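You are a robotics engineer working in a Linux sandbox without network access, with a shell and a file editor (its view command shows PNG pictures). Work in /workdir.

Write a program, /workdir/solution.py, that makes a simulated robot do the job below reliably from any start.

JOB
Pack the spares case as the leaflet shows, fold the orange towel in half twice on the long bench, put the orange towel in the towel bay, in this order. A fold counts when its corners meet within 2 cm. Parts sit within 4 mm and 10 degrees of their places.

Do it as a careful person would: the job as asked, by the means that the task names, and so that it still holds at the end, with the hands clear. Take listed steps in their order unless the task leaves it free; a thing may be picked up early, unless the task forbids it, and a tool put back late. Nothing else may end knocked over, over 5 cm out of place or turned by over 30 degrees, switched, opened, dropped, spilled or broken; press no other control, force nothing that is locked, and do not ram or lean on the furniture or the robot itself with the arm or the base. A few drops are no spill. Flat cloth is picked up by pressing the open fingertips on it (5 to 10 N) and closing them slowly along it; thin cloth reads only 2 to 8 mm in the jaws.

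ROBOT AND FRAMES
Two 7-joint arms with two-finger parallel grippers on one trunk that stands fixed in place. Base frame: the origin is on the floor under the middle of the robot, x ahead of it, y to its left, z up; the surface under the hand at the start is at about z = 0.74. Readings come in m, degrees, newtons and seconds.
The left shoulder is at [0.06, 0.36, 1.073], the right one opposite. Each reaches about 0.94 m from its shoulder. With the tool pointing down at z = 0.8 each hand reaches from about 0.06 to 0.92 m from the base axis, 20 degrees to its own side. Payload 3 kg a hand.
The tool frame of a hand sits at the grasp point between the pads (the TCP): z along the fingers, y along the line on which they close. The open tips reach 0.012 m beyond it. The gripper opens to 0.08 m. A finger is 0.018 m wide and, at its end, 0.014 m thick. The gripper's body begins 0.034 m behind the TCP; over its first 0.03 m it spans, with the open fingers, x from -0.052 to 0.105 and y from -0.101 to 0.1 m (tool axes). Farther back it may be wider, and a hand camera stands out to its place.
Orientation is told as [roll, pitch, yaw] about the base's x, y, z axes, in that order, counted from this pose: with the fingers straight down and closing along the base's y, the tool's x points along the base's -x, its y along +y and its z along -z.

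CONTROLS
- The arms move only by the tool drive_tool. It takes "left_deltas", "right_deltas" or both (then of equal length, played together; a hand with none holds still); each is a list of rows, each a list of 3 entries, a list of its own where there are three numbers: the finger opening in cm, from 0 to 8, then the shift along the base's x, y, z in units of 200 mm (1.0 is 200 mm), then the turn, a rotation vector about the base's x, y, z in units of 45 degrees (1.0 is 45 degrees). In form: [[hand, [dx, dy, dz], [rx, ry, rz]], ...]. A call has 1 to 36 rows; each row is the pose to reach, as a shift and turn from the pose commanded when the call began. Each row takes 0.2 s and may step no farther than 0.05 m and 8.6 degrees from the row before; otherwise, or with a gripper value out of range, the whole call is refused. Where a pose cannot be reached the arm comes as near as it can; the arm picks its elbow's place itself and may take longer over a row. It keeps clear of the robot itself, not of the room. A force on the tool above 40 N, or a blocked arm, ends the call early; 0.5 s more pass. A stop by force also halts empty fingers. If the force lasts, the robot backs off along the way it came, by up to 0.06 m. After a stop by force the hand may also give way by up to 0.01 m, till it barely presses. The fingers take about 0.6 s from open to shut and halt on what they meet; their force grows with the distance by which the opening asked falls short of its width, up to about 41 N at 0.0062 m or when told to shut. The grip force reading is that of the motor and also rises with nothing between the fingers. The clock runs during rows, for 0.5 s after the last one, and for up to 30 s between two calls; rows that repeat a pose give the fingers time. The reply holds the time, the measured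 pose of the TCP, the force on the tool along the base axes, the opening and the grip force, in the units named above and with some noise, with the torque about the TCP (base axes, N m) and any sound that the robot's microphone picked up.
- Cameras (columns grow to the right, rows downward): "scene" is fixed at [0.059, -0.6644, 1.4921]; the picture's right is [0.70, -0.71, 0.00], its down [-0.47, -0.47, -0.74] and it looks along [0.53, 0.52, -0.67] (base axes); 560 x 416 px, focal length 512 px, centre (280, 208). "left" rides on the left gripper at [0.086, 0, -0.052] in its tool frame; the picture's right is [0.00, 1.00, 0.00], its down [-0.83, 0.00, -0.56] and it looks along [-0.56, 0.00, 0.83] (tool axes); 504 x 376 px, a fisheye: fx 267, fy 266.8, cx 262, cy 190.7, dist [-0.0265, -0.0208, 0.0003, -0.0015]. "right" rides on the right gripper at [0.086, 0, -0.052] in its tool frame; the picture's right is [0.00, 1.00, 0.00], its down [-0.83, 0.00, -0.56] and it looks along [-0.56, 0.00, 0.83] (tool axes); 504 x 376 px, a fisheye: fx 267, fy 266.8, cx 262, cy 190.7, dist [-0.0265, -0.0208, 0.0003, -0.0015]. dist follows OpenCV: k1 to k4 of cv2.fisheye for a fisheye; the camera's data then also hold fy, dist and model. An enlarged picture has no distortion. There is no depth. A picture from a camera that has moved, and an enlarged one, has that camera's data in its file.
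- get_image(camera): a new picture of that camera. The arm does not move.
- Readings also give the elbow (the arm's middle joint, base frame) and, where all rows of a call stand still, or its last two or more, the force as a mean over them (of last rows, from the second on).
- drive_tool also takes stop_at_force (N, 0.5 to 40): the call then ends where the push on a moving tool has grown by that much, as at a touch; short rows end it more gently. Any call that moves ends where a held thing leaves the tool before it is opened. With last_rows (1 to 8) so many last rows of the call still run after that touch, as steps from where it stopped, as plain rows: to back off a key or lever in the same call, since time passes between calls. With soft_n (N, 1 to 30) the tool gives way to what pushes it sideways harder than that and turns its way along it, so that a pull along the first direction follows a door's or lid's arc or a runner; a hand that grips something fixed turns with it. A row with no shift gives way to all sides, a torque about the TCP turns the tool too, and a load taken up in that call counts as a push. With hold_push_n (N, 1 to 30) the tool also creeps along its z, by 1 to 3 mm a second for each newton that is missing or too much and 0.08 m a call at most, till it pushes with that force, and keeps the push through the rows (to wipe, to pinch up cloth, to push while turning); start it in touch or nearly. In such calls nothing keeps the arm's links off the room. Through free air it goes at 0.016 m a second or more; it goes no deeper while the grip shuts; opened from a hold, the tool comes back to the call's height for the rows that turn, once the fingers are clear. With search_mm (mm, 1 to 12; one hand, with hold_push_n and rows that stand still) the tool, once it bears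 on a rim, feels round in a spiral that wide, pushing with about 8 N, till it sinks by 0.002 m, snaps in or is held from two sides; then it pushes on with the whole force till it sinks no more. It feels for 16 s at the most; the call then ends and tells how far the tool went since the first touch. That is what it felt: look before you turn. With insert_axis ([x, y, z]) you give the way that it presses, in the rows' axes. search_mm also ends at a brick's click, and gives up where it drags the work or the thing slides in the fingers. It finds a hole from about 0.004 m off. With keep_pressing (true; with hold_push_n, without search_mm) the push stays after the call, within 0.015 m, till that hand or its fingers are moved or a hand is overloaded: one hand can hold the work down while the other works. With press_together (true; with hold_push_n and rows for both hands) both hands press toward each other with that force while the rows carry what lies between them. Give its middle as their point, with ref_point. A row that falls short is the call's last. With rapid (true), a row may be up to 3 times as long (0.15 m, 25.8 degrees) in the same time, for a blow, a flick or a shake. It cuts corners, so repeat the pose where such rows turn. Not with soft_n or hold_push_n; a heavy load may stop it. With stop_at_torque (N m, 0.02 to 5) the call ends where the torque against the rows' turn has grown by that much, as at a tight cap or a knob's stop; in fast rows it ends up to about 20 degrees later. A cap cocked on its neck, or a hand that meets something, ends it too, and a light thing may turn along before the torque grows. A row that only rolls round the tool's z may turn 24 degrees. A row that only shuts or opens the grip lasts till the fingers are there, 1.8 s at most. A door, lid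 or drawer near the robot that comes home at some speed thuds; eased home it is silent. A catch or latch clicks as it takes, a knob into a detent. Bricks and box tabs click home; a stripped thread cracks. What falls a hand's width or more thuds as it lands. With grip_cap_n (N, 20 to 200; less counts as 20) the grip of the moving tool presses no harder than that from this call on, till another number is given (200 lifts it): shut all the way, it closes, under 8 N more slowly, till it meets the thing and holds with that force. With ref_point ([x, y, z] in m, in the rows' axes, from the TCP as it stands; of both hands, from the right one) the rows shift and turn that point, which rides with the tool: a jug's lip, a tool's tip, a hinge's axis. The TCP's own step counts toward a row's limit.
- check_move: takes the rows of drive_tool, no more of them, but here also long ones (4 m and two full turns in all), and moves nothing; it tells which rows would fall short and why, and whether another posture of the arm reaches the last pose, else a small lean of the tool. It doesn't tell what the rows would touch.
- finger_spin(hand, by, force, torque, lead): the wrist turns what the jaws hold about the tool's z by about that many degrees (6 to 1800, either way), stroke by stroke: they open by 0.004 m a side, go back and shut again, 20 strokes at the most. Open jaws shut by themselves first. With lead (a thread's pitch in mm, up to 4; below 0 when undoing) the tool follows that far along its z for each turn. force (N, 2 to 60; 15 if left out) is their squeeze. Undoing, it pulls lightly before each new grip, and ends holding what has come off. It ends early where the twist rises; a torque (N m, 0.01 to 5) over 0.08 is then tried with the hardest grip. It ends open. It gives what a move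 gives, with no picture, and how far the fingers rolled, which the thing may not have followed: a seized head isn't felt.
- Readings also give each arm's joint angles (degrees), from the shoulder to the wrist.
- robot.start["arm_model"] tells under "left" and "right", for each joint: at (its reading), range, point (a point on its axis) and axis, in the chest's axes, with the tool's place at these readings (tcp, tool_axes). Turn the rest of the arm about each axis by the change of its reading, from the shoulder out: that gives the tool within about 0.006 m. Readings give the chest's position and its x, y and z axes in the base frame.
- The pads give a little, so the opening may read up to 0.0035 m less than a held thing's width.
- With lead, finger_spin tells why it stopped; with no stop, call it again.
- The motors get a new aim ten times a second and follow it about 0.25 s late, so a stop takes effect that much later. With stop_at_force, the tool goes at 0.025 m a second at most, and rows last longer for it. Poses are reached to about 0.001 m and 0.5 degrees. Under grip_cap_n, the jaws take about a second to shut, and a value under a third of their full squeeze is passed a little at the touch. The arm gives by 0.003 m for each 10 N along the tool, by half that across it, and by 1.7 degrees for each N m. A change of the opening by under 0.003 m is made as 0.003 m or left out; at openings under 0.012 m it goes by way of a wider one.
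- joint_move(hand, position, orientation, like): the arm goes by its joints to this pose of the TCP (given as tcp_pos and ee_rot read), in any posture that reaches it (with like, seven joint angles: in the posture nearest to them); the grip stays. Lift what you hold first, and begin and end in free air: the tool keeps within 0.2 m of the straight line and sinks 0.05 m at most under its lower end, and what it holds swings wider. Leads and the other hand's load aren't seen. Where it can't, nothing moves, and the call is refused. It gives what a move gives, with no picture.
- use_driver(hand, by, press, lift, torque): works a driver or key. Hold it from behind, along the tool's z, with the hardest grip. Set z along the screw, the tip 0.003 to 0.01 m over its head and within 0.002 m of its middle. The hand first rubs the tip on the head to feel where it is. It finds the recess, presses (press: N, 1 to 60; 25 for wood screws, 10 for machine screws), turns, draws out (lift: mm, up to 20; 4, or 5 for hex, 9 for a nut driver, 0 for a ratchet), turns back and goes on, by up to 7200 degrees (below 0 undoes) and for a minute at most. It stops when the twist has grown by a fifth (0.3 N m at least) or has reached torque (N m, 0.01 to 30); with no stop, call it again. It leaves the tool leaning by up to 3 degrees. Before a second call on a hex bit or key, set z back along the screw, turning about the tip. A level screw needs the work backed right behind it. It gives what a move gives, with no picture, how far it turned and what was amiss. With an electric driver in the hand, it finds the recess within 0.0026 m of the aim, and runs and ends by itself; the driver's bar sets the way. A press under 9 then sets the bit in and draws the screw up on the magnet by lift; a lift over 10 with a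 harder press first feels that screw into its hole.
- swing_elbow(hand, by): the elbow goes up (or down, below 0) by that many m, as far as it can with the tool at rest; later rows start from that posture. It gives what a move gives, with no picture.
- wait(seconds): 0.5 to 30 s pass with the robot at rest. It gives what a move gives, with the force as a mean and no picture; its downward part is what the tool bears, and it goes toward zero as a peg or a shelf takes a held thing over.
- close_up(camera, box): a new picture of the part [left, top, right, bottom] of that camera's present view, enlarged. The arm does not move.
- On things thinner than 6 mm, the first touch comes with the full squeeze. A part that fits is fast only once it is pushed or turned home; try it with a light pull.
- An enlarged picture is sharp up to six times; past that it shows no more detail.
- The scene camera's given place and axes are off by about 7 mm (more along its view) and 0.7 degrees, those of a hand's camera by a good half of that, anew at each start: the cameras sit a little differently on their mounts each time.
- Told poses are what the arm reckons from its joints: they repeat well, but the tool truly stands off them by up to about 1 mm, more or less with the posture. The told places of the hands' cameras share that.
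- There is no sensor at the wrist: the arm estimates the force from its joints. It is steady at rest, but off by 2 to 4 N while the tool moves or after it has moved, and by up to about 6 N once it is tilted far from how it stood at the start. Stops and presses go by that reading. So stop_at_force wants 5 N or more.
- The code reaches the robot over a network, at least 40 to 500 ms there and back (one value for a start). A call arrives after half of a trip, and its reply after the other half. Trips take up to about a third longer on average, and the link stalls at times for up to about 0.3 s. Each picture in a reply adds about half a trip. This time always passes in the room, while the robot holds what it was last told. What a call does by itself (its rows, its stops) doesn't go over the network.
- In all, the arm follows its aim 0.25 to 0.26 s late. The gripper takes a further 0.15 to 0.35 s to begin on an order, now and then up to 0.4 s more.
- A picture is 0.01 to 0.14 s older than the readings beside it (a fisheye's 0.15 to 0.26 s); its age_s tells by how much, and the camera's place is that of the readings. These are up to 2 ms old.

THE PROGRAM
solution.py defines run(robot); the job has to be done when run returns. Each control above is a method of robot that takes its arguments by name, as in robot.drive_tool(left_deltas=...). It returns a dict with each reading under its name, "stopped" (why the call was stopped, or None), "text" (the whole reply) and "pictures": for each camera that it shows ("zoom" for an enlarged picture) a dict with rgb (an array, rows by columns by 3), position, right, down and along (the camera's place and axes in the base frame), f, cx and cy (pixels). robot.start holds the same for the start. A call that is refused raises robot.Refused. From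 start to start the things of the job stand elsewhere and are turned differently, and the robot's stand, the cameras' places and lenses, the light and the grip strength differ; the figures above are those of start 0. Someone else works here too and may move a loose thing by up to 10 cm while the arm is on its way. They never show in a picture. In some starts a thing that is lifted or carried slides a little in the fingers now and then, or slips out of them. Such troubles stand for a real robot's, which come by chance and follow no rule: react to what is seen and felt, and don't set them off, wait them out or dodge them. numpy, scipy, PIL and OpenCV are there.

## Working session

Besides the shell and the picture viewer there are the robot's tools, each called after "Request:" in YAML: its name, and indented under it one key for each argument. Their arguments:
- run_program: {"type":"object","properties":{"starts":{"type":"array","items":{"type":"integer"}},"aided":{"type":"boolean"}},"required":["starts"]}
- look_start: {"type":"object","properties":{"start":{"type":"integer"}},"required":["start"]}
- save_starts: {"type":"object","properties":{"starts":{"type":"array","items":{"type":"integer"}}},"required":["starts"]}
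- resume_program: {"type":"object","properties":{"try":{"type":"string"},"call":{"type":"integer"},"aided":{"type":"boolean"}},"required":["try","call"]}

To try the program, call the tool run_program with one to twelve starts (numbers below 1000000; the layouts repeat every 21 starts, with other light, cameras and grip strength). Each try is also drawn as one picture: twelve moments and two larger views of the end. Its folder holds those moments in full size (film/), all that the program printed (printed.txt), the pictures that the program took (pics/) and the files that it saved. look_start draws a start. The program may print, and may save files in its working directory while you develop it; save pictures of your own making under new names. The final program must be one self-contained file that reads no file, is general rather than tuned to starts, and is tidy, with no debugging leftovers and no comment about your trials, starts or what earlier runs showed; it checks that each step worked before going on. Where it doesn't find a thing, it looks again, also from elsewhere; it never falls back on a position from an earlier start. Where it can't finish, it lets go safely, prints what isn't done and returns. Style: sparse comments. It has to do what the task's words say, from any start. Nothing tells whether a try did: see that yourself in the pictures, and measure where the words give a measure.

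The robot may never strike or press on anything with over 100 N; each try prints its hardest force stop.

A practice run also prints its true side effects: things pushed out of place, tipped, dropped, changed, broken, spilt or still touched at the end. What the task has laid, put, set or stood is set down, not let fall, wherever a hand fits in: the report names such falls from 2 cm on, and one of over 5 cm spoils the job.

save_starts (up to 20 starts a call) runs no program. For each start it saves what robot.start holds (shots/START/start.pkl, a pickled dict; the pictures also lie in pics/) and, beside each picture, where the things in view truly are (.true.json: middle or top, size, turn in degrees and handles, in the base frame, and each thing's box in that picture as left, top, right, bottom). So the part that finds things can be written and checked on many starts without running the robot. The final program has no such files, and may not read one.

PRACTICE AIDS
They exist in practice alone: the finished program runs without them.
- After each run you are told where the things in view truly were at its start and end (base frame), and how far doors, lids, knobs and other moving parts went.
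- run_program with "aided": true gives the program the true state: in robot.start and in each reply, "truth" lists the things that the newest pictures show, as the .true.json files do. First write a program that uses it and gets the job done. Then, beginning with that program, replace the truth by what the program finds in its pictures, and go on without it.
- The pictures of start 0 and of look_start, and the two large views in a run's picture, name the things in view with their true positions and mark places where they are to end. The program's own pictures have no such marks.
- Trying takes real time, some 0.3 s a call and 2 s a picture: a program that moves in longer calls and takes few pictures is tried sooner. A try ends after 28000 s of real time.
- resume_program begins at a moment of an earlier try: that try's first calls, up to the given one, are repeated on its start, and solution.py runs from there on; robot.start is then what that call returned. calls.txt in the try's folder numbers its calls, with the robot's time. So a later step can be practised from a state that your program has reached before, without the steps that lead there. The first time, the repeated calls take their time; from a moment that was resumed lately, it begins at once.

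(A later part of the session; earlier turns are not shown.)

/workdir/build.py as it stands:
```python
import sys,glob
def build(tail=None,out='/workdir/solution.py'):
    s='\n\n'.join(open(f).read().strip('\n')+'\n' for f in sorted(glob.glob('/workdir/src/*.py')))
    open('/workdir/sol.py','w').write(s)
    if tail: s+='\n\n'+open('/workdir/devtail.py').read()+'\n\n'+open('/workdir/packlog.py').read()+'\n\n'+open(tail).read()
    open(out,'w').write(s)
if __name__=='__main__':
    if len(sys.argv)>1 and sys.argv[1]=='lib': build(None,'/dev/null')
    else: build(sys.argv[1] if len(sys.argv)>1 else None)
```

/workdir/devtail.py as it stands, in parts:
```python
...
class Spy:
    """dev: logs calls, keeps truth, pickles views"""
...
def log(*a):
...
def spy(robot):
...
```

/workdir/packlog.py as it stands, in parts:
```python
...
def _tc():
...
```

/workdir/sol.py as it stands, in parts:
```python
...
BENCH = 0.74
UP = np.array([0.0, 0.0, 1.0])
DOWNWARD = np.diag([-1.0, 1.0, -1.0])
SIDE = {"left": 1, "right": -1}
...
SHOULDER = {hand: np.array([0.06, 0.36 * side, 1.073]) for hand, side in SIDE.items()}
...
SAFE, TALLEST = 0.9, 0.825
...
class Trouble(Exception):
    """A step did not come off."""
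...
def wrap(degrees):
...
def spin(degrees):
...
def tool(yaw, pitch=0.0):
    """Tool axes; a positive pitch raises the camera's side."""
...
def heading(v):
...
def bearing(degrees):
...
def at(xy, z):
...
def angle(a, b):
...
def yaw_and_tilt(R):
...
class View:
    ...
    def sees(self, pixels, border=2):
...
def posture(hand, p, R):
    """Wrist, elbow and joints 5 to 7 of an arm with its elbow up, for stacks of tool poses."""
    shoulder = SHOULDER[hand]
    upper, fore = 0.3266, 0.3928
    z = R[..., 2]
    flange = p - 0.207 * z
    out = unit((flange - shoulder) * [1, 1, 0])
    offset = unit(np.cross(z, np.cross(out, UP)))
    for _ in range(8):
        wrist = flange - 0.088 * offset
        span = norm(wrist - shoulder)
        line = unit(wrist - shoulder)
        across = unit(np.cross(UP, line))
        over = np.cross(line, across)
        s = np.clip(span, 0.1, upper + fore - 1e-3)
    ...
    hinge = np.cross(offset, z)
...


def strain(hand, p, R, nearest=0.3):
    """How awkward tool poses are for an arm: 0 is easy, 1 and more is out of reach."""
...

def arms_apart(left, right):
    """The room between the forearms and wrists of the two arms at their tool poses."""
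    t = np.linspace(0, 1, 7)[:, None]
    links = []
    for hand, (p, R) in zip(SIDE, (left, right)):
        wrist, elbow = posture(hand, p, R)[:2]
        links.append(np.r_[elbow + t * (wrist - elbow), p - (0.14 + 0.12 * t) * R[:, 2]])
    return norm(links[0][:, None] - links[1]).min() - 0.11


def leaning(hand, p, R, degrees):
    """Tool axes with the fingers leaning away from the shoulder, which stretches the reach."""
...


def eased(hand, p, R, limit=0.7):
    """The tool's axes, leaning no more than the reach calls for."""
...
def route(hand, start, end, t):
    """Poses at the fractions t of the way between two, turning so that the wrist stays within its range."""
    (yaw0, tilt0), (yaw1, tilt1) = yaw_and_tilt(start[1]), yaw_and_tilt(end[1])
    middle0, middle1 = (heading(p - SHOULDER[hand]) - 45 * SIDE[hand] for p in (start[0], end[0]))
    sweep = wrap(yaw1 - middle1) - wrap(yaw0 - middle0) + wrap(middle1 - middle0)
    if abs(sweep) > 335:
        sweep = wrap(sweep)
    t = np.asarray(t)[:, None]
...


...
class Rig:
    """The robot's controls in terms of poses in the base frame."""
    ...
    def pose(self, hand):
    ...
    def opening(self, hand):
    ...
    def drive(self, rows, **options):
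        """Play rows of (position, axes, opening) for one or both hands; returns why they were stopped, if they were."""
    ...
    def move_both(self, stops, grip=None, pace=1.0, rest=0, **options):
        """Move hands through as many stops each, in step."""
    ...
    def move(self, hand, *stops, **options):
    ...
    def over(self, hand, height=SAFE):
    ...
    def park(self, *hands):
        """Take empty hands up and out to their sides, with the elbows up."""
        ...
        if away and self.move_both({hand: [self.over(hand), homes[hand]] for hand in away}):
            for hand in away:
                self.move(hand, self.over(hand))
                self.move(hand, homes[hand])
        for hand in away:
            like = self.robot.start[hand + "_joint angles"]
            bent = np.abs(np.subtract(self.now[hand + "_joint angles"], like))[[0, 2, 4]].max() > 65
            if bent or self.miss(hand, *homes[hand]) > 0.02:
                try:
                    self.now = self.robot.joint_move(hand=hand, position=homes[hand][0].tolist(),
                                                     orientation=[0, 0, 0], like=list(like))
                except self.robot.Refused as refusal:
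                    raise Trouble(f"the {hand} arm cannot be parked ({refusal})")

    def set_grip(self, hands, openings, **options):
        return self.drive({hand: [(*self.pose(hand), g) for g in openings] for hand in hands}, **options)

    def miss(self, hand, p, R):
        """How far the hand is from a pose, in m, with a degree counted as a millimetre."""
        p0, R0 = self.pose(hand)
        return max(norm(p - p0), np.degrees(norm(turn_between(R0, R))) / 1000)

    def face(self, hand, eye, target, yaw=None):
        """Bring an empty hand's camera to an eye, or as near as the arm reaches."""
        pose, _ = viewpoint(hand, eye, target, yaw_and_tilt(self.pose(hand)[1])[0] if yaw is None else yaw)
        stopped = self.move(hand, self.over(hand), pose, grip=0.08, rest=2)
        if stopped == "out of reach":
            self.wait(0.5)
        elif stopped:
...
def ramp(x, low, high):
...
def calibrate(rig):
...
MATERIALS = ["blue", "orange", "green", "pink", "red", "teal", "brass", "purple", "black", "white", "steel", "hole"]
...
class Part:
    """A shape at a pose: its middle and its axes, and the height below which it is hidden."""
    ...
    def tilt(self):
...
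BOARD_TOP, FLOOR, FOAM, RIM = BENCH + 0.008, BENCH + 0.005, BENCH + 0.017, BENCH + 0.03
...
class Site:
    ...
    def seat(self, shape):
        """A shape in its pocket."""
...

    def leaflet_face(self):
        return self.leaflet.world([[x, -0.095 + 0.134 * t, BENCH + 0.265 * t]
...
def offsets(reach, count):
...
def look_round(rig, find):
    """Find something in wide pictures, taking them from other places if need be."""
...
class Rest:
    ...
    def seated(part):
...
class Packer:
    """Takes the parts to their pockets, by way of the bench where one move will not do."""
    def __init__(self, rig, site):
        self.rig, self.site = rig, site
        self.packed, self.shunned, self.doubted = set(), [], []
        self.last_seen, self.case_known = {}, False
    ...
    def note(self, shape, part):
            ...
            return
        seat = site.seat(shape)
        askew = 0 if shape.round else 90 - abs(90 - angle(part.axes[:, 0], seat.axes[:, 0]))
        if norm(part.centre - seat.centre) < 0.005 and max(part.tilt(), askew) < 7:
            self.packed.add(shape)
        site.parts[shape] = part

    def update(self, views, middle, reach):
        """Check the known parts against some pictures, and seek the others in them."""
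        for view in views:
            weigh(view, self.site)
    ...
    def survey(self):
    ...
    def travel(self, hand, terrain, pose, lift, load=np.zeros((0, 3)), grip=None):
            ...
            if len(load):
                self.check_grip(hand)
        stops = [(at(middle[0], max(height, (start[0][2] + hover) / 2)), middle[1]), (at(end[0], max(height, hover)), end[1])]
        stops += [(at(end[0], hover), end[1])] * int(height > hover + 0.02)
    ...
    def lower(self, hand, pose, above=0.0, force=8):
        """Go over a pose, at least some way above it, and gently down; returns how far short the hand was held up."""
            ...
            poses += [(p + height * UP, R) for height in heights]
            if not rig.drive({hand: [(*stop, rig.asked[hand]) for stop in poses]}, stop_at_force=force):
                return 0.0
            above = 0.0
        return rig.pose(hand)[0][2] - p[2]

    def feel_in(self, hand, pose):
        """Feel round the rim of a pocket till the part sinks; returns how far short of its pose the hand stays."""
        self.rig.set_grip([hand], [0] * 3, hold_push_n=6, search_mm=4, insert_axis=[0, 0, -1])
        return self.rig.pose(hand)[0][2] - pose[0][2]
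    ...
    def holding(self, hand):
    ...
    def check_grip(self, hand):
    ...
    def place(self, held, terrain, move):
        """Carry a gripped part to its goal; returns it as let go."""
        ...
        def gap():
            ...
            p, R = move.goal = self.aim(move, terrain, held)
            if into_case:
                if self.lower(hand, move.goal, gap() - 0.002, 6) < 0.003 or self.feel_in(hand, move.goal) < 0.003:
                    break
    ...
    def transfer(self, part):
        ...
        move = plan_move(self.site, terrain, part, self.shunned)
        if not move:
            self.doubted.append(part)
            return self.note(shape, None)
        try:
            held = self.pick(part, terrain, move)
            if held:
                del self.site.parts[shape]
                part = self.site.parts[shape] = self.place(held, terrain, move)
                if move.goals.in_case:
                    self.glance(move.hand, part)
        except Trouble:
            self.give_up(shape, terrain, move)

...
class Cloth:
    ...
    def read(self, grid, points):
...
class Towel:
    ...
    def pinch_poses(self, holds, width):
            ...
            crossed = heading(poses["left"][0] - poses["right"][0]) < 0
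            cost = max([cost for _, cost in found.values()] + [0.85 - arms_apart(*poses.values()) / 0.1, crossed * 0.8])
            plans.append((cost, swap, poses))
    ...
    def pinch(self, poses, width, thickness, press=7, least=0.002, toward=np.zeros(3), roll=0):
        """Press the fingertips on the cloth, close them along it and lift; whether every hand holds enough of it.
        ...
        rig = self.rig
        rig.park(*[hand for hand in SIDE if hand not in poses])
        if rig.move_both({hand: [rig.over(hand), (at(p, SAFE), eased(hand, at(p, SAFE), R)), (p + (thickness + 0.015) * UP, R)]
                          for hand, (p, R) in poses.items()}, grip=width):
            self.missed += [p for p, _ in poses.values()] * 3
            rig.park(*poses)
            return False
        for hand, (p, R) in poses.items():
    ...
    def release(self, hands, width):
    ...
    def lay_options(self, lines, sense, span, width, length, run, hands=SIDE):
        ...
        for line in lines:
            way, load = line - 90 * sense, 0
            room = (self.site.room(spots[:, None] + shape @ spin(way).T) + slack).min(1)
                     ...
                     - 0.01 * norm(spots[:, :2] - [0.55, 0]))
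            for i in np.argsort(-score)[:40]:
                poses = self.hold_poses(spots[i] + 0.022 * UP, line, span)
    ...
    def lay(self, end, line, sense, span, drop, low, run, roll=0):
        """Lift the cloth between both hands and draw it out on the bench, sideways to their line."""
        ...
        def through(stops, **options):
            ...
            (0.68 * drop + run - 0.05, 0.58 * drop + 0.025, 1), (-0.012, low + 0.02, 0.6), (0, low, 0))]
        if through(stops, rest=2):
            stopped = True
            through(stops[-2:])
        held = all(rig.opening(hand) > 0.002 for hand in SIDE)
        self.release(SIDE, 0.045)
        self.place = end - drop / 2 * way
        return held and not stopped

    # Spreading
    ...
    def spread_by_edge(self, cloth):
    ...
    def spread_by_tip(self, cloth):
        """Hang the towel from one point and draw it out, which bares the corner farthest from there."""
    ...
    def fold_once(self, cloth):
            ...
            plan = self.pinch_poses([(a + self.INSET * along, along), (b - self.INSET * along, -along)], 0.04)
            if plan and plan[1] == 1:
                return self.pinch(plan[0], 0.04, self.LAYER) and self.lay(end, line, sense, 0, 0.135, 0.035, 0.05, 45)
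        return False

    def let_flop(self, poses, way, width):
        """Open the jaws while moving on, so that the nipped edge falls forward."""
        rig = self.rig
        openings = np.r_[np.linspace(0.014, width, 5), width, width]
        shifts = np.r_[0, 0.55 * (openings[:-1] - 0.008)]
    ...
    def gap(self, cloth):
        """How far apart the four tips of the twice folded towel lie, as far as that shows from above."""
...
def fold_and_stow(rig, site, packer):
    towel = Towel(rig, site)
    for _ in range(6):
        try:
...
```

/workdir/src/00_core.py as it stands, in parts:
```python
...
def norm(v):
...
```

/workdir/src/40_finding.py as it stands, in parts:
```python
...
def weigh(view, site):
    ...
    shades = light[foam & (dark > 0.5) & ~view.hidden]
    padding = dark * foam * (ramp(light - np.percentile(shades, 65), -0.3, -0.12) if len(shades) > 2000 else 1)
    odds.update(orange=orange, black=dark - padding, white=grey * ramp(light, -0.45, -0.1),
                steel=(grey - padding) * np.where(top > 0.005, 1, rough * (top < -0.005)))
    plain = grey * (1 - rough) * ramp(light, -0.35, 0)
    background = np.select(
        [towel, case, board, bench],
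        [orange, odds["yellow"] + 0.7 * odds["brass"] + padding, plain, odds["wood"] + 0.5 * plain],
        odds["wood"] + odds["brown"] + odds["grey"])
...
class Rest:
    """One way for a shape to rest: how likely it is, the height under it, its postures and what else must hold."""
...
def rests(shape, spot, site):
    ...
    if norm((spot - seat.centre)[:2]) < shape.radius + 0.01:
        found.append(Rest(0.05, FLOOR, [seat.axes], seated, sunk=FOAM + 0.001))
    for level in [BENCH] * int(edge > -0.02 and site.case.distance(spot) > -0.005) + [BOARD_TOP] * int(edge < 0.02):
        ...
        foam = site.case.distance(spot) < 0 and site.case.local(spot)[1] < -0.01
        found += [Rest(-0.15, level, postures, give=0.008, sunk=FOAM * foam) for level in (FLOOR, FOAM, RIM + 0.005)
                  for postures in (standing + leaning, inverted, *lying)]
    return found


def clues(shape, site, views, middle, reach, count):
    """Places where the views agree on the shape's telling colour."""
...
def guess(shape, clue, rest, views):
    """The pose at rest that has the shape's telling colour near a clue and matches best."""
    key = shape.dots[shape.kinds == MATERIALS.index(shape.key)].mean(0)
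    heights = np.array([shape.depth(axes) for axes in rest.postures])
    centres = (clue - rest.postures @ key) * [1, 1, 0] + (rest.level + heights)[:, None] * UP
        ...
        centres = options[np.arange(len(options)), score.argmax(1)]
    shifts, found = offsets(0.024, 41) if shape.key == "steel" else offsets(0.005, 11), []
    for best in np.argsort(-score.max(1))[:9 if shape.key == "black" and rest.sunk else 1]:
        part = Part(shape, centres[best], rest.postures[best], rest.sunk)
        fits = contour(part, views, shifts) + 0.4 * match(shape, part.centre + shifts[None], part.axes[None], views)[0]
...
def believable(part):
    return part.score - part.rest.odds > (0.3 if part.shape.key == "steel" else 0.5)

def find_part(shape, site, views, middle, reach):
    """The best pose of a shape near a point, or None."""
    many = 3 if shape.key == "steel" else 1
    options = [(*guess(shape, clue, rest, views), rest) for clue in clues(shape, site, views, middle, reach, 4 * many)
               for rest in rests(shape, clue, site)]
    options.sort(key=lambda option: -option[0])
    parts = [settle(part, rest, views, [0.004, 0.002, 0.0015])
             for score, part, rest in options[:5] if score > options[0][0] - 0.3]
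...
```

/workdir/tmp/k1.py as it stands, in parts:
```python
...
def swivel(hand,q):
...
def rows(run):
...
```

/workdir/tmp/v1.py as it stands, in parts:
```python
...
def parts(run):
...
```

View /workdir/tmp/o.png

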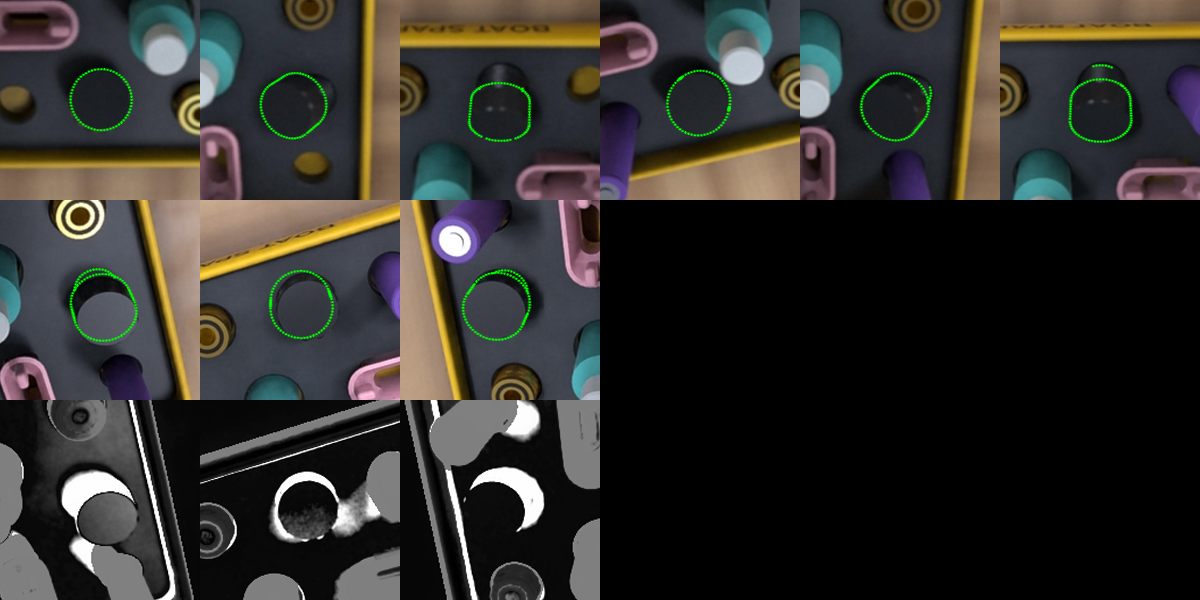

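```bash
cd /workdir && python3 - <<'E'
f='src/40_finding.py'; s=open(f).read()
old=s[s.index("    padding = dark * foam"):s.index("    plain = grey")]
new='''    darker = foam * ramp(np.percentile(shades, 65) - light, 0.12, 0.3) if len(shades) > 2000 else 0
    odds.update(orange=orange, black=dark * (1 + 0.7 * darker), white=grey * ramp(light, -0.45, -0.1),
                steel=grey * np.where(top > 0.005, 1, rough * (top < -0.005)))
'''
s=s.replace(old,new).replace('odds["yellow"] + 0.7 * odds["brass"] + padding, plain','odds["yellow"] + 0.7 * odds["brass"] + dark, plain')
s=s.replace('''    return part.score - part.rest.odds > (0.3 if part.shape.key == "steel" else 0.5)''','''    if part.shape.key == "black" and part.sunk:
        return part.contour > 0.32 and part.match > -0.2
    return part.score - part.rest.odds > (0.3 if part.shape.key == "steel" else 0.5)''')
s=s.replace("Rest(0.05, FLOOR, [seat.axes]","Rest(-0.05, FLOOR, [seat.axes]")
open(f,'w').write(s)
E
python3 build.py lib; python3 tmp/s2.py 058_start8 "valve stopper" 176,178,180 277,279,281; python3 tmp/s2.py 058_start10 "valve stopper" 184 244,246,248 28,30,32; python3 tmp/s2.py 058_start1 "valve stopper" 387,389,391 269,271,273;  grep -h "confirm valve stopper.*odds 0.05" runs/05[4-8]*/log.txt | cut -c1-140; python3 tmp/s2.py 058_start10 "inflator nipple" 197 244,246,248;  python3 tmp/s2.py 058_start8 "inflator nipple" 260 277,279,281
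```

```text
176,178,180 confirm None
176,178,180 find err [-1.1 -1.2 -0.4] tilt 26/30 sc 0.57 con 0.48 m 0.61 odds -0.15
277,279,281 confirm err [ 0.   2.1 -4.6] tilt 0/30 sc 0.57 con 0.39 m 0.62 odds -0.05
277,279,281 find err [-0.6  0.3  0.5] tilt 28/30 sc 0.64 con 0.54 m 0.63 odds -0.15
184 confirm err [-0.4  0.1  0.9] tilt 0/0 sc 0.52 con 0.46 m 0.32 odds -0.05
184 find None
244,246,248 confirm err [-1.   1.7 -0. ] tilt 0/0 sc 0.62 con 0.46 m 0.56 odds -0.05
244,246,248 find err [-1.3  1.2 13.2] tilt 176/0 sc 0.41 con 0.35 m 0.52 odds -0.15
387,389,391 confirm err [0.7 2.1 0.6] tilt 0/0 sc 0.56 con 0.53 m 0.24 odds -0.05
387,389,391 find None
269,271,273 confirm err [-0.7  1.4  1. ] tilt 0/0 sc 0.54 con 0.51 m 0.23 odds -0.05
269,271,273 find None
[478]   confirm valve stopper c[ 0.4437 -0.4326  0.7604] tilt 0.1 sc 0.45 con 0.40 m -0.00 odds 0.05 sup 0.77 | err [-1.3  0.4  0.4] ttilt 0
[239]   confirm valve stopper c[ 0.4449 -0.4322  0.7603] tilt 0.1 sc 0.41 con 0.37 m -0.00 odds 0.05 sup 0.73 | err [-1.1  0.8  0.3] ttilt 0
[273]   confirm valve stopper c[ 0.4453 -0.4315  0.761 ] tilt 0.2 sc 0.55 con 0.51 m -0.00 odds 0.05 sup 0.60 | err [-0.7  1.5  1. ] ttilt 0
[391]   confirm valve stopper c[ 0.4468 -0.4307  0.7608] tilt 0.0 sc 0.55 con 0.51 m -0.00 odds 0.05 sup 0.49 | err [0.8 2.3 0.8] ttilt 0
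[184]   confirm valve stopper c[ 0.6308 -0.3796  0.7604] tilt 0.1 sc 0.91 con 0.46 m 1.03 odds 0.05 sup 0.90 | err [-0.2  0.4  0.4] ttilt 0
[248]   confirm valve stopper c[ 0.63   -0.3781  0.7603] tilt 0.1 sc 0.50 con 0.45 m -0.00 odds 0.05 sup 0.59 | err [-1.   1.9  0.3] ttilt 0
197 confirm err [0.7 0.2 1. ] tilt 0/0 sc 0.52 con 0.47 m 0.26 odds -0.05
197 find err [0.7 0.3 0.9] tilt 0/0 sc 0.50 con 0.46 m 0.26 odds -0.05
260 confirm err [-0.2  0.1  1. ] tilt 0/0 sc 0.42 con 0.41 m 0.18 odds -0.05
260 find err [-0.2  0.1  1. ] tilt 0/0 sc 0.41 con 0.40 m 0.17 odds -0.05
277,279,281 confirm err [-0.3  0.4  1.2] tilt 0/0 sc 0.52 con 0.42 m 0.39 odds -0.05
277,279,281 find err [-0.3  0.5  1.2] tilt 0/0 sc 0.52 con 0.42 m 0.39 odds -0.05Traceback (most recent call last):
  File "/workdir/tmp/s2.py", line 13, in <module>
    V=[v for v in A if str(v.n) in ns.split(',')]; site=site_of(V[0],wood); t=tpart(V[-1].truth,sh)
                                                                ~^^^
IndexError: list index out of range
Traceback (most recent call last):
  File "/workdir/tmp/s2.py", line 18, in <module>
    p=find_part(sh,site,V,np.array(t['centre']),.15)
  File "/workdir/sol.py", line 1257, in find_part
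    options = [(*guess(shape, clue, rest, views), rest) for clue in clues(shape, site, views, middle, reach, 4 * many)
                 ~~~~~^^^^^^^^^^^^^^^^^^^^^^^^^^
  File "/workdir/sol.py", line 1233, in guess
    fits = contour(part, views, shifts) + 0.4 * match(shape, part.centre + shifts[None], part.axes[None], views)[0]
           ~~~~~~~^^^^^^^^^^^^^^^^^^^^^
  File "/workdir/sol.py", line 1151, in contour
    seen = view.sees(pixels)
  File "/workdir/sol.py", line 162, in sees
    return self.inside(pixels, border) & (self.sample(self.hidden.view(np.uint8), pixels) == 0)
                                          ~~~~~~~~~~~^^^^^^^^^^^^^^^^^^^^^^^^^^^^^^^^^^^^
  File "/workdir/sol.py", line 137, in sample
    flat = np.float32(pixels).reshape(-1, pixels.shape[-2], 2)
ValueError: cannot reshape array of size 0 into shape (0,2)
```

```bash
cd /workdir && python3 - <<'E'
f='src/40_finding.py'; s=open(f).read()
old=s[s.index("    shifts, found = offsets(0.024, 41)"):s.index("        part = Part(shape, centres[best]")]
new='''    dim, found = shape.key == "black" and rest.sunk > 0, []
    shifts = offsets(0.024, 41) if shape.key == "steel" else offsets(0.01, 15) if dim else offsets(0.005, 11)
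    for best in np.argsort(-score.max(1))[:9 if dim else 1]:
'''
s=s.replace(old,new)
old=s[s.index("        found += [Rest(-0.15, level"):s.index("    return found\n\n\ndef clues")]
new='''        found += [Rest(-0.15, level, postures, give=0.008, sunk=FOAM * foam) for level in (FLOOR, FOAM, RIM + 0.005)
                  for postures in (standing + leaning, inverted, *lying)[:2 if foam and level == FLOOR else 4]]
'''
s=s.replace(old,new)
old=s[s.index('    many = 3 if shape.key'):s.index('    options.sort(key=lambda option: -option[0])\n    parts')]
new='''    spots, seat = list(clues(shape, site, views, middle, reach, 12 if shape.key == "steel" else 4)), site.seat(shape)
    spots += [seat.centre] * int(shape.key == "black" and norm(seat.centre - middle) < reach)
    options = [(*guess(shape, spot, rest, views), rest) for spot in spots for rest in rests(shape, spot, site)]
'''
s=s.replace(old,new)
s=s.replace('''    key = shape.dots[shape.kinds == MATERIALS.index(shape.key)].mean(0)
''','''    key = shape.dots[shape.kinds == MATERIALS.index(shape.key)].mean(0)
''')
open(f,'w').write(s)
f='src/00_core.py'; s=open(f).read()
s=s.replace('''        flat = np.float32(pixels).reshape(-1, pixels.shape[-2], 2)
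        got = cv2.remap(image, flat, None, cv2.INTER_LINEAR)
''','''        if not pixels.size:
            return np.zeros(pixels.shape[:-1] + image.shape[2:], image.dtype)
        got = cv2.remap(image, np.float32(pixels).reshape(-1, pixels.shape[-2], 2), None, cv2.INTER_LINEAR)
''')
open(f,'w').write(s)
E
cat src/10_edges.py | sed -n 1,87p; python3 build.py lib; grep -n "case sup" runs/058_start10/log.txt | head -2;  time python3 tmp/s2.py 058_start10 "valve stopper" 184 244,246,248 29,31,33; python3 tmp/s2.py 058_start1 "valve stopper" 387,389,391 269,271,273 29,31,33; python3 tmp/s2.py 058_start8 "valve stopper" 176,178,180 277,279,281
```

```text
# ---------------------------------------------------------------- fitting outlines to edges

def find_edges(view, image, pixels, normals, reach, signed):
    """For outline points: how far along its normal the nearest strong edge lies (px), and how clear it is (0 to 1)."""
    step = max(reach / 8, 0.7)
    offsets = np.arange(-9, 10) * step
    sideways = normals[:, ::-1] * [1, -1]
    spots = pixels[:, None] + offsets[:, None] * normals[:, None]
    profile = sum(view.sample(image, spots + k * step * sideways[:, None]) for k in (-1, 0, 1)) / 3
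    change = profile[:, 2:] - profile[:, :-2]
    if signed:
        strength = np.maximum(change, 0)
    else:
        strength = norm(change) / (0.12 + 0.5 * (profile[:, 2:] + profile[:, :-2]).mean(-1))
    strength = strength * view.sees(spots)[:, 1:-1]
    rank = strength ** 0.7 * np.exp(-0.5 * (offsets[1:-1] / (7 * step)) ** 2)
    peak = (strength[:, 1:-1] >= strength[:, :-2]) & (strength[:, 1:-1] >= strength[:, 2:])
    best = (rank[:, 1:-1] * peak).argmax(1) + 1
    rows = np.arange(len(best))
    before, top, after = (strength[rows, best + k] for k in (-1, 0, 1))
    shift = np.clip(0.5 * (before - after) / np.minimum(before - 2 * top + after, -1e-6), -0.5, 0.5)
    clear = np.clip((top - 0.02) / (0.06 if signed else 0.16), 0, 1) * peak[rows, best - 1]
    return offsets[best + 1] + shift * step, clear


def snap(x, views, outline, project, reaches, prior, feature=None):
    """Refine parameters until a model's outline lies on the pictures' edges.

    outline(x, view) gives model points and their tangents, project(x, view, points) their pixels, and prior(x)
    residuals in standard deviations. Reaches are in m. Also returns, per view, the share of the outline
    that found its edge and the number of points in sight.
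    """
    x = np.array(x, float)
    support = []
    for reach in reaches:
        matches = []
        for view in views:
            points, tangents, distance = outline(x, view)
            pixels = project(x, view, points)
            seen = view.sees(pixels, 4) if len(pixels) else np.zeros(0, bool)
            if seen.sum() < 4:
                continue
            points, pixels = points[seen], pixels[seen]
            normals = unit(project(x, view, points + 1e-4 * tangents[seen]) - pixels)[:, ::-1] * [1, -1]
            scale = view.focal[0] / distance
            image = feature(view) if feature else view.colour()
            gap, clear = find_edges(view, image, pixels, normals, reach * scale, feature is not None)
            matches.append((view, points, normals, np.sum(pixels * normals, 1) + gap, clear,
                            max(reach * scale / 3, 1.0), max(0.0007 * scale, 1.3)))
        if not matches:
            return x, []

        def residuals(x):
            return np.concatenate([(np.sum(project(x, view, points) * normals, 1) - goal) / soft
                                   for view, points, normals, goal, _, soft, _ in matches])

        clear = np.concatenate([match[4] for match in matches])
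        for _ in range(3):
            r, p = residuals(x), prior(x)
            steps = np.eye(len(x)) * 1e-5
            J = np.array([residuals(x + e) - r for e in steps]).T / 1e-5
            P = np.array([prior(x + e) - p for e in steps]).T / 1e-5
            w = 0.3 * clear / (1 + r ** 2) ** 1.5
            x -= np.linalg.solve(J.T @ (J * w[:, None]) + P.T @ P + 1e-3 * np.eye(len(x)), J.T @ (w * r) + P.T @ p)
        support = [(np.mean(clear * (np.abs(np.sum(project(x, view, points) * normals, 1) - goal) < near)), len(goal))
                   for view, points, normals, goal, clear, _, near in matches]
    return x, support


def mean_support(support):
    return sum(share * count for share, count in support) / max(sum(count for _, count in support), 1)


def rounded_box(half_x, half_y, radius, spacing):
    """Points and tangents, anticlockwise, round a rectangle with rounded corners."""
    points, tangents = [], []
    for k, corner in enumerate(np.array([[1, 1], [-1, 1], [-1, -1], [1, -1]]) * [half_x - radius, half_y - radius]):
        count = max(int(1.57 * radius / spacing), 2)
        t = (k + (np.arange(count) + 0.5) / count) * np.pi / 2
        points += list(corner + radius * np.c_[np.cos(t), np.sin(t)])
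        tangents += list(np.c_[-np.sin(t), np.cos(t)])
        out, along = bearing(90 * k + 90)[:2], bearing(90 * k + 180)[:2]
        length = 2 * ((half_y if k % 2 else half_x) - radius)
        count = int(length / spacing)
        points += [corner + radius * out + along * length * (i + 0.5) / count for i in range(count)]
        tangents += [along] * count
    return np.pad(points, ((0, 0), (0, 1))), np.pad(tangents, ((0, 0), (0, 1)))
11:[33]   case sup 0.64 shift [-2.3  1.5] -0.33 [0.5 2. ]
16:[42]   case sup 0.31 shift [0.2 0.5] 0.05 [0.8 2.4]
184 confirm err [-0.4  0.1  0.9] tilt 0/0 sc 0.52 con 0.46 m 0.32 odds -0.05
184 find err [-0.5  0.1  1.6] tilt 5/0 sc 0.43 con 0.46 m 0.30 odds -0.15
244,246,248 confirm err [-1.   1.7 -0. ] tilt 0/0 sc 0.62 con 0.46 m 0.56 odds -0.05
244,246,248 find err [-1.   1.8  0.2] tilt 0/0 sc 0.61 con 0.45 m 0.56 odds -0.05
29,31,33 confirm None
29,31,33 find None
387,389,391 confirm err [0.7 2.1 0.6] tilt 0/0 sc 0.56 con 0.53 m 0.24 odds -0.05
387,389,391 find err [0.7 2.2 0.8] tilt 0/0 sc 0.55 con 0.52 m 0.24 odds -0.05
269,271,273 confirm err [-0.7  1.4  1. ] tilt 0/0 sc 0.54 con 0.51 m 0.23 odds -0.05
269,271,273 find err [-0.7  1.5  1. ] tilt 0/0 sc 0.53 con 0.51 m 0.23 odds -0.05
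29,31,33 confirm None
29,31,33 find None
176,178,180 confirm None
176,178,180 find err [-1.  -1.  -0.1] tilt 27/30 sc 0.59 con 0.49 m 0.61 odds -0.15
277,279,281 confirm err [ 0.   2.1 -4.6] tilt 0/30 sc 0.57 con 0.39 m 0.62 odds -0.05
277,279,281 find err [-0.7  0.3  0.5] tilt 28/30 sc 0.64 con 0.54 m 0.63 odds -0.15
real	0m6.409s
user	0m6.259s
sys	0m0.307s
```

```bash
cd /workdir && python3 - <<'E'
f='src/10_edges.py'; s=open(f).read()
s=s.replace("view.sees(pixels, 4) if len(pixels) else np.zeros(0, bool)","view.sees(pixels, 4)")
open(f,'w').write(s)

f='src/00_core.py'; s=open(f).read()
old=s[s.index("def arms_apart("):s.index("def leaning(")]
new='''def arms_apart(left, right):
    """The room between the forearms and wrists of the two arms, for stacks of their tool poses."""
    t = np.linspace(0, 1, 7)[:, None]
    links = []
    for hand, (p, R) in zip(SIDE, (left, right)):
        wrist, elbow, tip, z = (v[..., None, :] for v in (*posture(hand, p, R)[:2], p, R[..., 2]))
        links.append(np.concatenate([elbow + t * (wrist - elbow), tip - (0.14 + 0.12 * t) * z], -2))
    return norm(links[0][..., None, :] - links[1][..., None, :, :]).min((-1, -2)) - 0.11


'''
s=s.replace(old,new)
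old=s[s.index("    middle0, middle1 = (heading(p - SHOULDER"):s.index("    if abs(sweep) > 335")]
new='''    middle0, middle1 = (heading(p - SHOULDER[hand]) - 45 * SIDE[hand] for p in (start[0], end[0]))
    wound0, wound1 = SIDE[hand] * (posture(hand, *map(np.array, zip(start, end)))[-1] + 45)
    sweep = (wound1 + wrap(yaw1 - middle1 - wound1)) - (wound0 + wrap(yaw0 - middle0 - wound0)) + wrap(middle1 - middle0)
'''
s=s.replace(old,new)
old=s[s.index("        for hand in away:\n            like ="):s.index("    def set_grip(")]
new='''        for hand in away:
            bent = np.abs(self.now[hand + "_joint angles"])[[2, 4]].max() > 65
            if (bent or self.miss(hand, *homes[hand]) > 0.02) and not self.unwind(hand, *homes[hand]):
                raise Trouble(f"the {hand} arm cannot be parked")

    def unwind(self, hand, p, R):
        """Go by the joints to a pose, with the elbow up and a little outward; whether the arm could."""
        wrist, *_, q7 = posture(hand, p, R)
        like = [-SIDE[hand] * heading(wrist - SHOULDER[hand]) - 24, 30, 22, 115, -20, 40, q7 + 14]
        angles = Rotation.from_matrix(R @ DOWNWARD).as_euler("xyz", degrees=True)
        try:
            self.now = self.robot.joint_move(hand=hand, position=p.tolist(), orientation=angles.tolist(),
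                                             like=[float(q) for q in like])
        except self.robot.Refused:
            return False
        return True

    def gather(self, poses, grip):
        """Bring both hands near some poses, a little to their own sides, with the elbows out of each other's way."""
        spots = {hand: at(p, SAFE + 0.02) + [0, 0.07 * SIDE[hand], 0] for hand, (p, _) in poses.items()}
        wide = {hand: (p, eased(hand, p, poses[hand][1])) for hand, p in spots.items()}
        self.move_both({hand: [self.over(hand), wide[hand]] for hand in SIDE}, grip)
        for hand in SIDE:
            if not 3 < self.now[hand + "_joint angles"][2] < 70 or self.miss(hand, *wide[hand]) > 0.02:
                self.unwind(hand, *wide[hand])

'''
s=s.replace(old,new)
open(f,'w').write(s)

f='src/70_towel.py'; s=open(f).read()
s=s.replace("[0.85 - arms_apart(*poses.values()) / 0.1, crossed * 0.8])","[1.1 - arms_apart(*poses.values()) / 0.1, crossed * 0.8])")
old=s[s.index("        rig.park(*[hand for hand in SIDE if hand not in poses])"):s.index("            self.missed += [p for p, _ in poses.values()] * 3")]
new='''        rig.park(*[hand for hand in SIDE if hand not in poses])
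        if len(poses) > 1:
            rig.gather(poses, width)
        if rig.move_both({hand: [rig.over(hand), (at(p, SAFE), eased(hand, at(p, SAFE), R)),
                                 (p + (thickness + 0.015) * UP, R)] for hand, (p, R) in poses.items()}, width):
'''
s=s.replace(old,new)
old=s[s.index("            way, load = line - 90 * sense, 0"):s.index("            for i in np.argsort(-score)[:40]:")]
new='''            way, load, apart = line - 90 * sense, 0, 1
            room = (self.site.room(spots[:, None] + shape @ spin(way).T) + slack).min(1)
            for back, rise, leans in ((0, 0.02, [0]), (length + run, length, [-12, 0, 20])):
                poses = {hand: (spots + rise * UP + SIDE[hand] * span / 2 * bearing(line) - back * bearing(way),
                                tool(line + 90 + 90 * SIDE[hand])) for hand in hands}
                for hand, (p, R) in poses.items():
                    load = np.maximum(load, np.min([strain(hand, p, leaning(hand, p, R, by)) for by in leans], axis=0))
                if span > 0.16:
                    apart = np.minimum(apart, arms_apart(*poses.values()))
            score = (np.minimum(room, 0.045) - 0.06 * np.maximum(load - 0.4, 0) - 0.3 * np.maximum(load - 0.8, 0)
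                     - 25 * np.maximum(0.06 - apart, 0) ** 2 - 0.01 * norm(spots[:, :2] - [0.55, 0]))
'''
s=s.replace(old,new)
s=s.replace('''        if through(stops, rest=2):
            stopped = True
            through(stops[-2:])
        held = all(rig.opening(hand) > 0.002 for hand in SIDE)
        self.release(SIDE, 0.045)
        self.place = end - drop / 2 * way
        return held and not stopped
''','''        if through(stops, rest=2) and through(stops[-2:]):
            rig.move_both({hand: [(at(rig.pose(hand)[0], BENCH + low), rig.pose(hand)[1])] for hand in SIDE}, stop_at_force=8)
        self.release(SIDE, 0.045)
        self.place = end - drop / 2 * way
''')
s=s.replace('''            if plan and plan[1] == 1:
                return self.pinch(plan[0], 0.04, self.LAYER) and self.lay(end, line, sense, 0, 0.135, 0.035, 0.05, 45)
        return False
''','''            if plan and plan[1] == 1:
                if not self.pinch(plan[0], 0.04, self.LAYER):
                    return False
                self.lay(end, line, sense, 0, 0.135, 0.035, 0.05, 45)
                return True
        self.spread_by_edge(cloth) or self.spread_by_tip(cloth)
        return False
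''')
open(f,'w').write(s)

f='src/55_packing.py'; s=open(f).read()
s=s.replace("        self.packed, self.shunned, self.doubted = set(), [], []","        self.packed, self.set_down, self.shunned, self.doubted = set(), set(), [], []")
old=s[s.index("        seat = site.seat(shape)\n        askew"):s.index("    def update(")]
new='''        site.parts[shape] = part
        if shape in self.set_down and site.seated(part):
            self.packed.add(shape)

'''
s=s.replace(old,new)
s=s.replace('''            if not rig.drive({hand: [(*stop, rig.asked[hand]) for stop in poses]}, stop_at_force=force):
                return 0.0
            above = 0.0
''','''            if not rig.drive({hand: [(*stop, rig.asked[hand]) for stop in poses]}, stop_at_force=force):
                return 0.0
            if rig.asked[hand] == 0 and not self.holding(hand):
                break
            above = 0.0
''')
s=s.replace('''            if into_case:
                if self.lower(hand, move.goal, gap() - 0.002, 6) < 0.003 or self.feel_in(hand, move.goal) < 0.003:''','''            if into_case:
                if self.lower(hand, move.goal, gap() - 0.002, 6) < 0.003 or self.feel_in(hand, move.goal) < 0.003:''')
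s=s.replace('''        self.rig.set_grip([hand], [0] * 3, hold_push_n=6''','''        self.check_grip(hand)
        self.rig.set_grip([hand], [0] * 3, hold_push_n=6''')
s=s.replace('''        if not move:
            self.doubted.append(part)
            return self.note(shape, None)
''','''        if not move and self.site.seated(part):
            self.set_down.add(shape)
            return self.note(shape, part)
        if not move:
            self.doubted.append(part)
            return self.note(shape, None)
''')
s=s.replace('''                del self.site.parts[shape]
                part = self.site.parts[shape] = self.place(held, terrain, move)
                if move.goals.in_case:
''','''                del self.site.parts[shape]
                self.set_down.discard(shape)
                part = self.site.parts[shape] = self.place(held, terrain, move)
                if move.goals.in_case:
                    self.set_down.add(shape)
''')
open(f,'w').write(s)
f='src/30_site.py'; s=open(f).read()
s=s.replace('''    def leaflet_face(self):''','''    def seated(self, part):
        seat = self.seat(part.shape)
        askew = 0 if part.shape.round else 90 - abs(90 - angle(part.axes[:, 0], seat.axes[:, 0]))
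        return norm(part.centre - seat.centre) < 0.005 and max(part.tilt(), askew) < 7

    def leaflet_face(self):''')
open(f,'w').write(s)
f='src/90_job.py'; s=open(f).read()
s=s.replace("    for _ in range(6):","    for _ in range(8):")
open(f,'w').write(s)
E
cat > exp_t30.py <<'E'
LIMIT=750
_get=Spy.__getattr__
def _limited(s,name):
    if s.__dict__.get('time',0)>LIMIT: raise SystemExit('dev limit')
    return _get(s,name)
Spy.__getattr__=_limited
def run(robot):
    robot=spy(robot)
    try:
        rig=Rig(robot); calibrate(rig); site=look_round(rig,find_site); packer=Packer(rig,site); packer.survey()
        log('stowed',fold_and_stow(rig,site,packer))
    finally: log('END towel',_tc(),'t',robot.time,'real',time.time()-T0)
E
cat >> packlog.py <<'E'
_unw=Rig.unwind
def _unw2(s,h,p,R):
    q=s.now[h+'_joint angles']; t=SPY[0].time; r=_unw(s,h,p,R); log('  unwind',h,r,np.round(q).astype(int),'->',np.round(s.now[h+'_joint angles']).astype(int),'%.1fs'%(SPY[0].time-t)); return r
Rig.unwind=_unw2
_drv=Rig.drive
def _drv2(s,rows,**o):
    r=_drv(s,rows,**o)
    if r=='out of reach': log('  SHORT',sys._getframe(2).f_code.co_name,re.findall(r'(\w+) hand out of reach.*?\((row.*?degrees)',s.now['text']))
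    return r
Rig.drive=_drv2
E
cat build.py; python3 build.py exp_t30.py; python3 tmp/names.py sol.py | head -30; sed -n 22,24p runs/058_start8/drive.txt | cut -c1-200; python3 - <<'E'
import sys; sys.path.insert(0,'/workdir')
from sol import *
R0=Rotation.from_euler('xyz',[7.5,31.7,-116],degrees=True).as_matrix()@DOWNWARD
a=(np.array([.575,-.469,.85]),R0); b=(np.array([.46,.074,.84]),tool(120))
p,R=route('right',a,b,np.linspace(0,1,6)); print(posture('right',p,R)[-1].round())
E
```

```text
import sys,glob
def build(tail=None,out='/workdir/solution.py'):
    s='\n\n'.join(open(f).read().strip('\n')+'\n' for f in sorted(glob.glob('/workdir/src/*.py')))
    open('/workdir/sol.py','w').write(s)
    if tail: s+='\n\n'+open('/workdir/devtail.py').read()+'\n\n'+open('/workdir/packlog.py').read()+'\n\n'+open(tail).read()
    open(out,'w').write(s)
if __name__=='__main__':
    if len(sys.argv)>1 and sys.argv[1]=='lib': build(None,'/dev/null')
    else: build(sys.argv[1] if len(sys.argv)>1 else None)
undefined set()
unused [] set() set()
long [1322, 1355, 1403, 1459, 1728, 1773, 1799, 2147, 2149, 2192, 2297]
44 91.7 183 [('r', 6, [0.5743, -0.4705, 0.7855], [-0.2, 34.8, -134.4], [2.7, -1.3, 0.7], 0.041, 28.0, [-94.2, 72.7, 60.6, 130.4, -77.0, 23.6, -207.1])] {'stop_at_force': 6}  
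45 93.3 186 [('r', 2, [0.5742, -0.4704, 0.7856], [-0.3, 34.8, -134.4], [2.7, -1.3, 1.0], 0.047, 0.0, [-94.2, 72.7, 60.6, 130.4, -77.0, 23.6, -207.1])] {}  
46 95.0 188 [('r', 4, [0.5739, -0.4702, 0.85], [-0.2, 34.8, -134.5], [3.1, -0.9, -1.2], 0.047, 0.1, [-99.6, 69.3, 69.7, 134.6, -70.4, 28.8, -208.1])] {}  
[ 43.   7. -17. -22. -39. -73.]
```

```bash
cd /workdir && awk '$1>=34 && $1<=44' runs/058_start8/drive.txt | cut -c1-200; python3 - <<'E'
import sys; sys.path.insert(0,'/workdir'); sys.path.insert(0,'/workdir/tmp')
from k1 import *
L=[(n,H['right']) for n,H,l in rows('/workdir/runs/058_start8') if 34<=int(n)<=46 and 'right' in H]
for n,(p,R,q) in L: print(n,np.round(yaw_and_tilt(R)[0]),np.round([x for x in posture('right',p,R)[2:]],2),q,round(swivel('right',q)))
a,b=[x[1][:2] for x in L if x[0] in('39','40')]
p,R=route('right',a,b,np.linspace(0,1,9)); print(np.round(posture('right',p,R)[3:]),[round(yaw_and_tilt(r)[0]) for r in R])
E
```

```text
34 68.4 129 [('r', 36, [0.6992, 0.1596, 0.8673], [-10.4, 31.4, -168.7], [2.2, -0.5, 0.1], 0.05, 0.0, [27.4, 54.6, 13.8, 77.7, -39.6, 19.1, -127.6])] {}  
35 69.9 132 [('r', 3, [0.7016, 0.1886, 0.8626], [-0.2, 34.6, -150.2], [3.2, -0.1, 0.2], 0.05, 0.1, [29.0, 59.4, 15.2, 70.2, -43.8, 21.2, -140.0])] {}  
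37 75.5 142 [('r', 20, [0.6996, 0.1892, 0.7826], [0.2, 35.2, -150.0], [1.6, 0.1, 1.1], 0.05, 0.1, [31.8, 69.1, 11.0, 63.7, -46.1, 16.6, -136.4])] {'stop_at_force': 8}  
38 77.7 148 [('r', 2, [0.6996, 0.1891, 0.782], [0.2, 35.2, -150.0], [2.2, -0.1, 0.6], 0.041, 28.0, [31.8, 69.2, 11.0, 63.6, -46.1, 16.6, -136.4])] {}  
39 79.4 153 [('r', 4, [0.6988, 0.1897, 0.8697], [0.2, 35.2, -150.0], [1.3, -0.2, 0.1], 0.041, 28.0, [29.2, 58.2, 15.0, 71.3, -44.8, 21.0, -138.7])] {}  
40 83.4 163 [('r', 15, [0.5749, -0.47, 0.8701], [-0.4, 34.6, -134.0], [2.0, -0.7, -1.1], 0.041, 28.5, [-101.2, 69.4, 73.1, 135.2, -68.3, 31.6, -208.8])] {}  
41 88.1 173 [('r', 19, [0.5755, -0.4686, 0.7976], [0.2, 35.1, -133.6], [1.6, -0.9, -0.5], 0.041, 27.8, [-95.1, 72.3, 62.2, 131.2, -76.1, 24.4, -207.7])] {'stop_at_force': 8}  
44 91.7 183 [('r', 6, [0.5743, -0.4705, 0.7855], [-0.2, 34.8, -134.4], [2.7, -1.3, 0.7], 0.041, 28.0, [-94.2, 72.7, 60.6, 130.4, -77.0, 23.6, -207.1])] {'stop_at_force': 6}  
34 -166.0 [   0.64   16.4    15.16 -141.11] [27.4, 54.6, 13.8, 77.7, -39.6, 19.1, -127.6] 11
35 -150.0 [   0.66   19.77   16.63 -152.61] [29.0, 59.4, 15.2, 70.2, -43.8, 21.2, -140.0] 13
37 -150.0 [   0.68   26.45   12.7  -146.38] [31.8, 69.1, 11.0, 63.7, -46.1, 16.6, -136.4] 11
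38 -150.0 [   0.68   26.48   12.67 -146.35] [31.8, 69.2, 11.0, 63.6, -46.1, 16.6, -136.4] 11
39 -150.0 [   0.66   21.8    16.28 -150.76] [29.2, 58.2, 15.0, 71.3, -44.8, 21.0, -138.7] 13
40 -134.0 [ 0.42 69.38 32.59 56.89] [-101.2, 69.4, 73.1, 135.2, -68.3, 31.6, -208.8] 66
41 -134.0 [ 0.45 81.68 30.59 43.33] [-95.1, 72.3, 62.2, 131.2, -76.1, 24.4, -207.7] 64
44 -134.0 [ 0.45 82.99 30.24 42.27] [-94.2, 72.7, 60.6, 130.4, -77.0, 23.6, -207.1] 63
45 -134.0 [ 0.45 82.81 30.31 42.41] [-94.2, 72.7, 60.6, 130.4, -77.0, 23.6, -207.1] 63
46 -134.0 [ 0.43 73.59 31.5  52.91] [-99.6, 69.3, 69.7, 134.6, -70.4, 28.8, -208.1] 64
[[  22.   21.   24.   57.   91.   92.   87.   79.   69.]
 [  16.    5.    7.    7.    6.   12.   19.   26.   33.]
 [-151. -156. -198.  121.   80.   69.   64.   60.   57.]] [-150, -148, -146, -144, -142, -140, -138, -136, -134]
```

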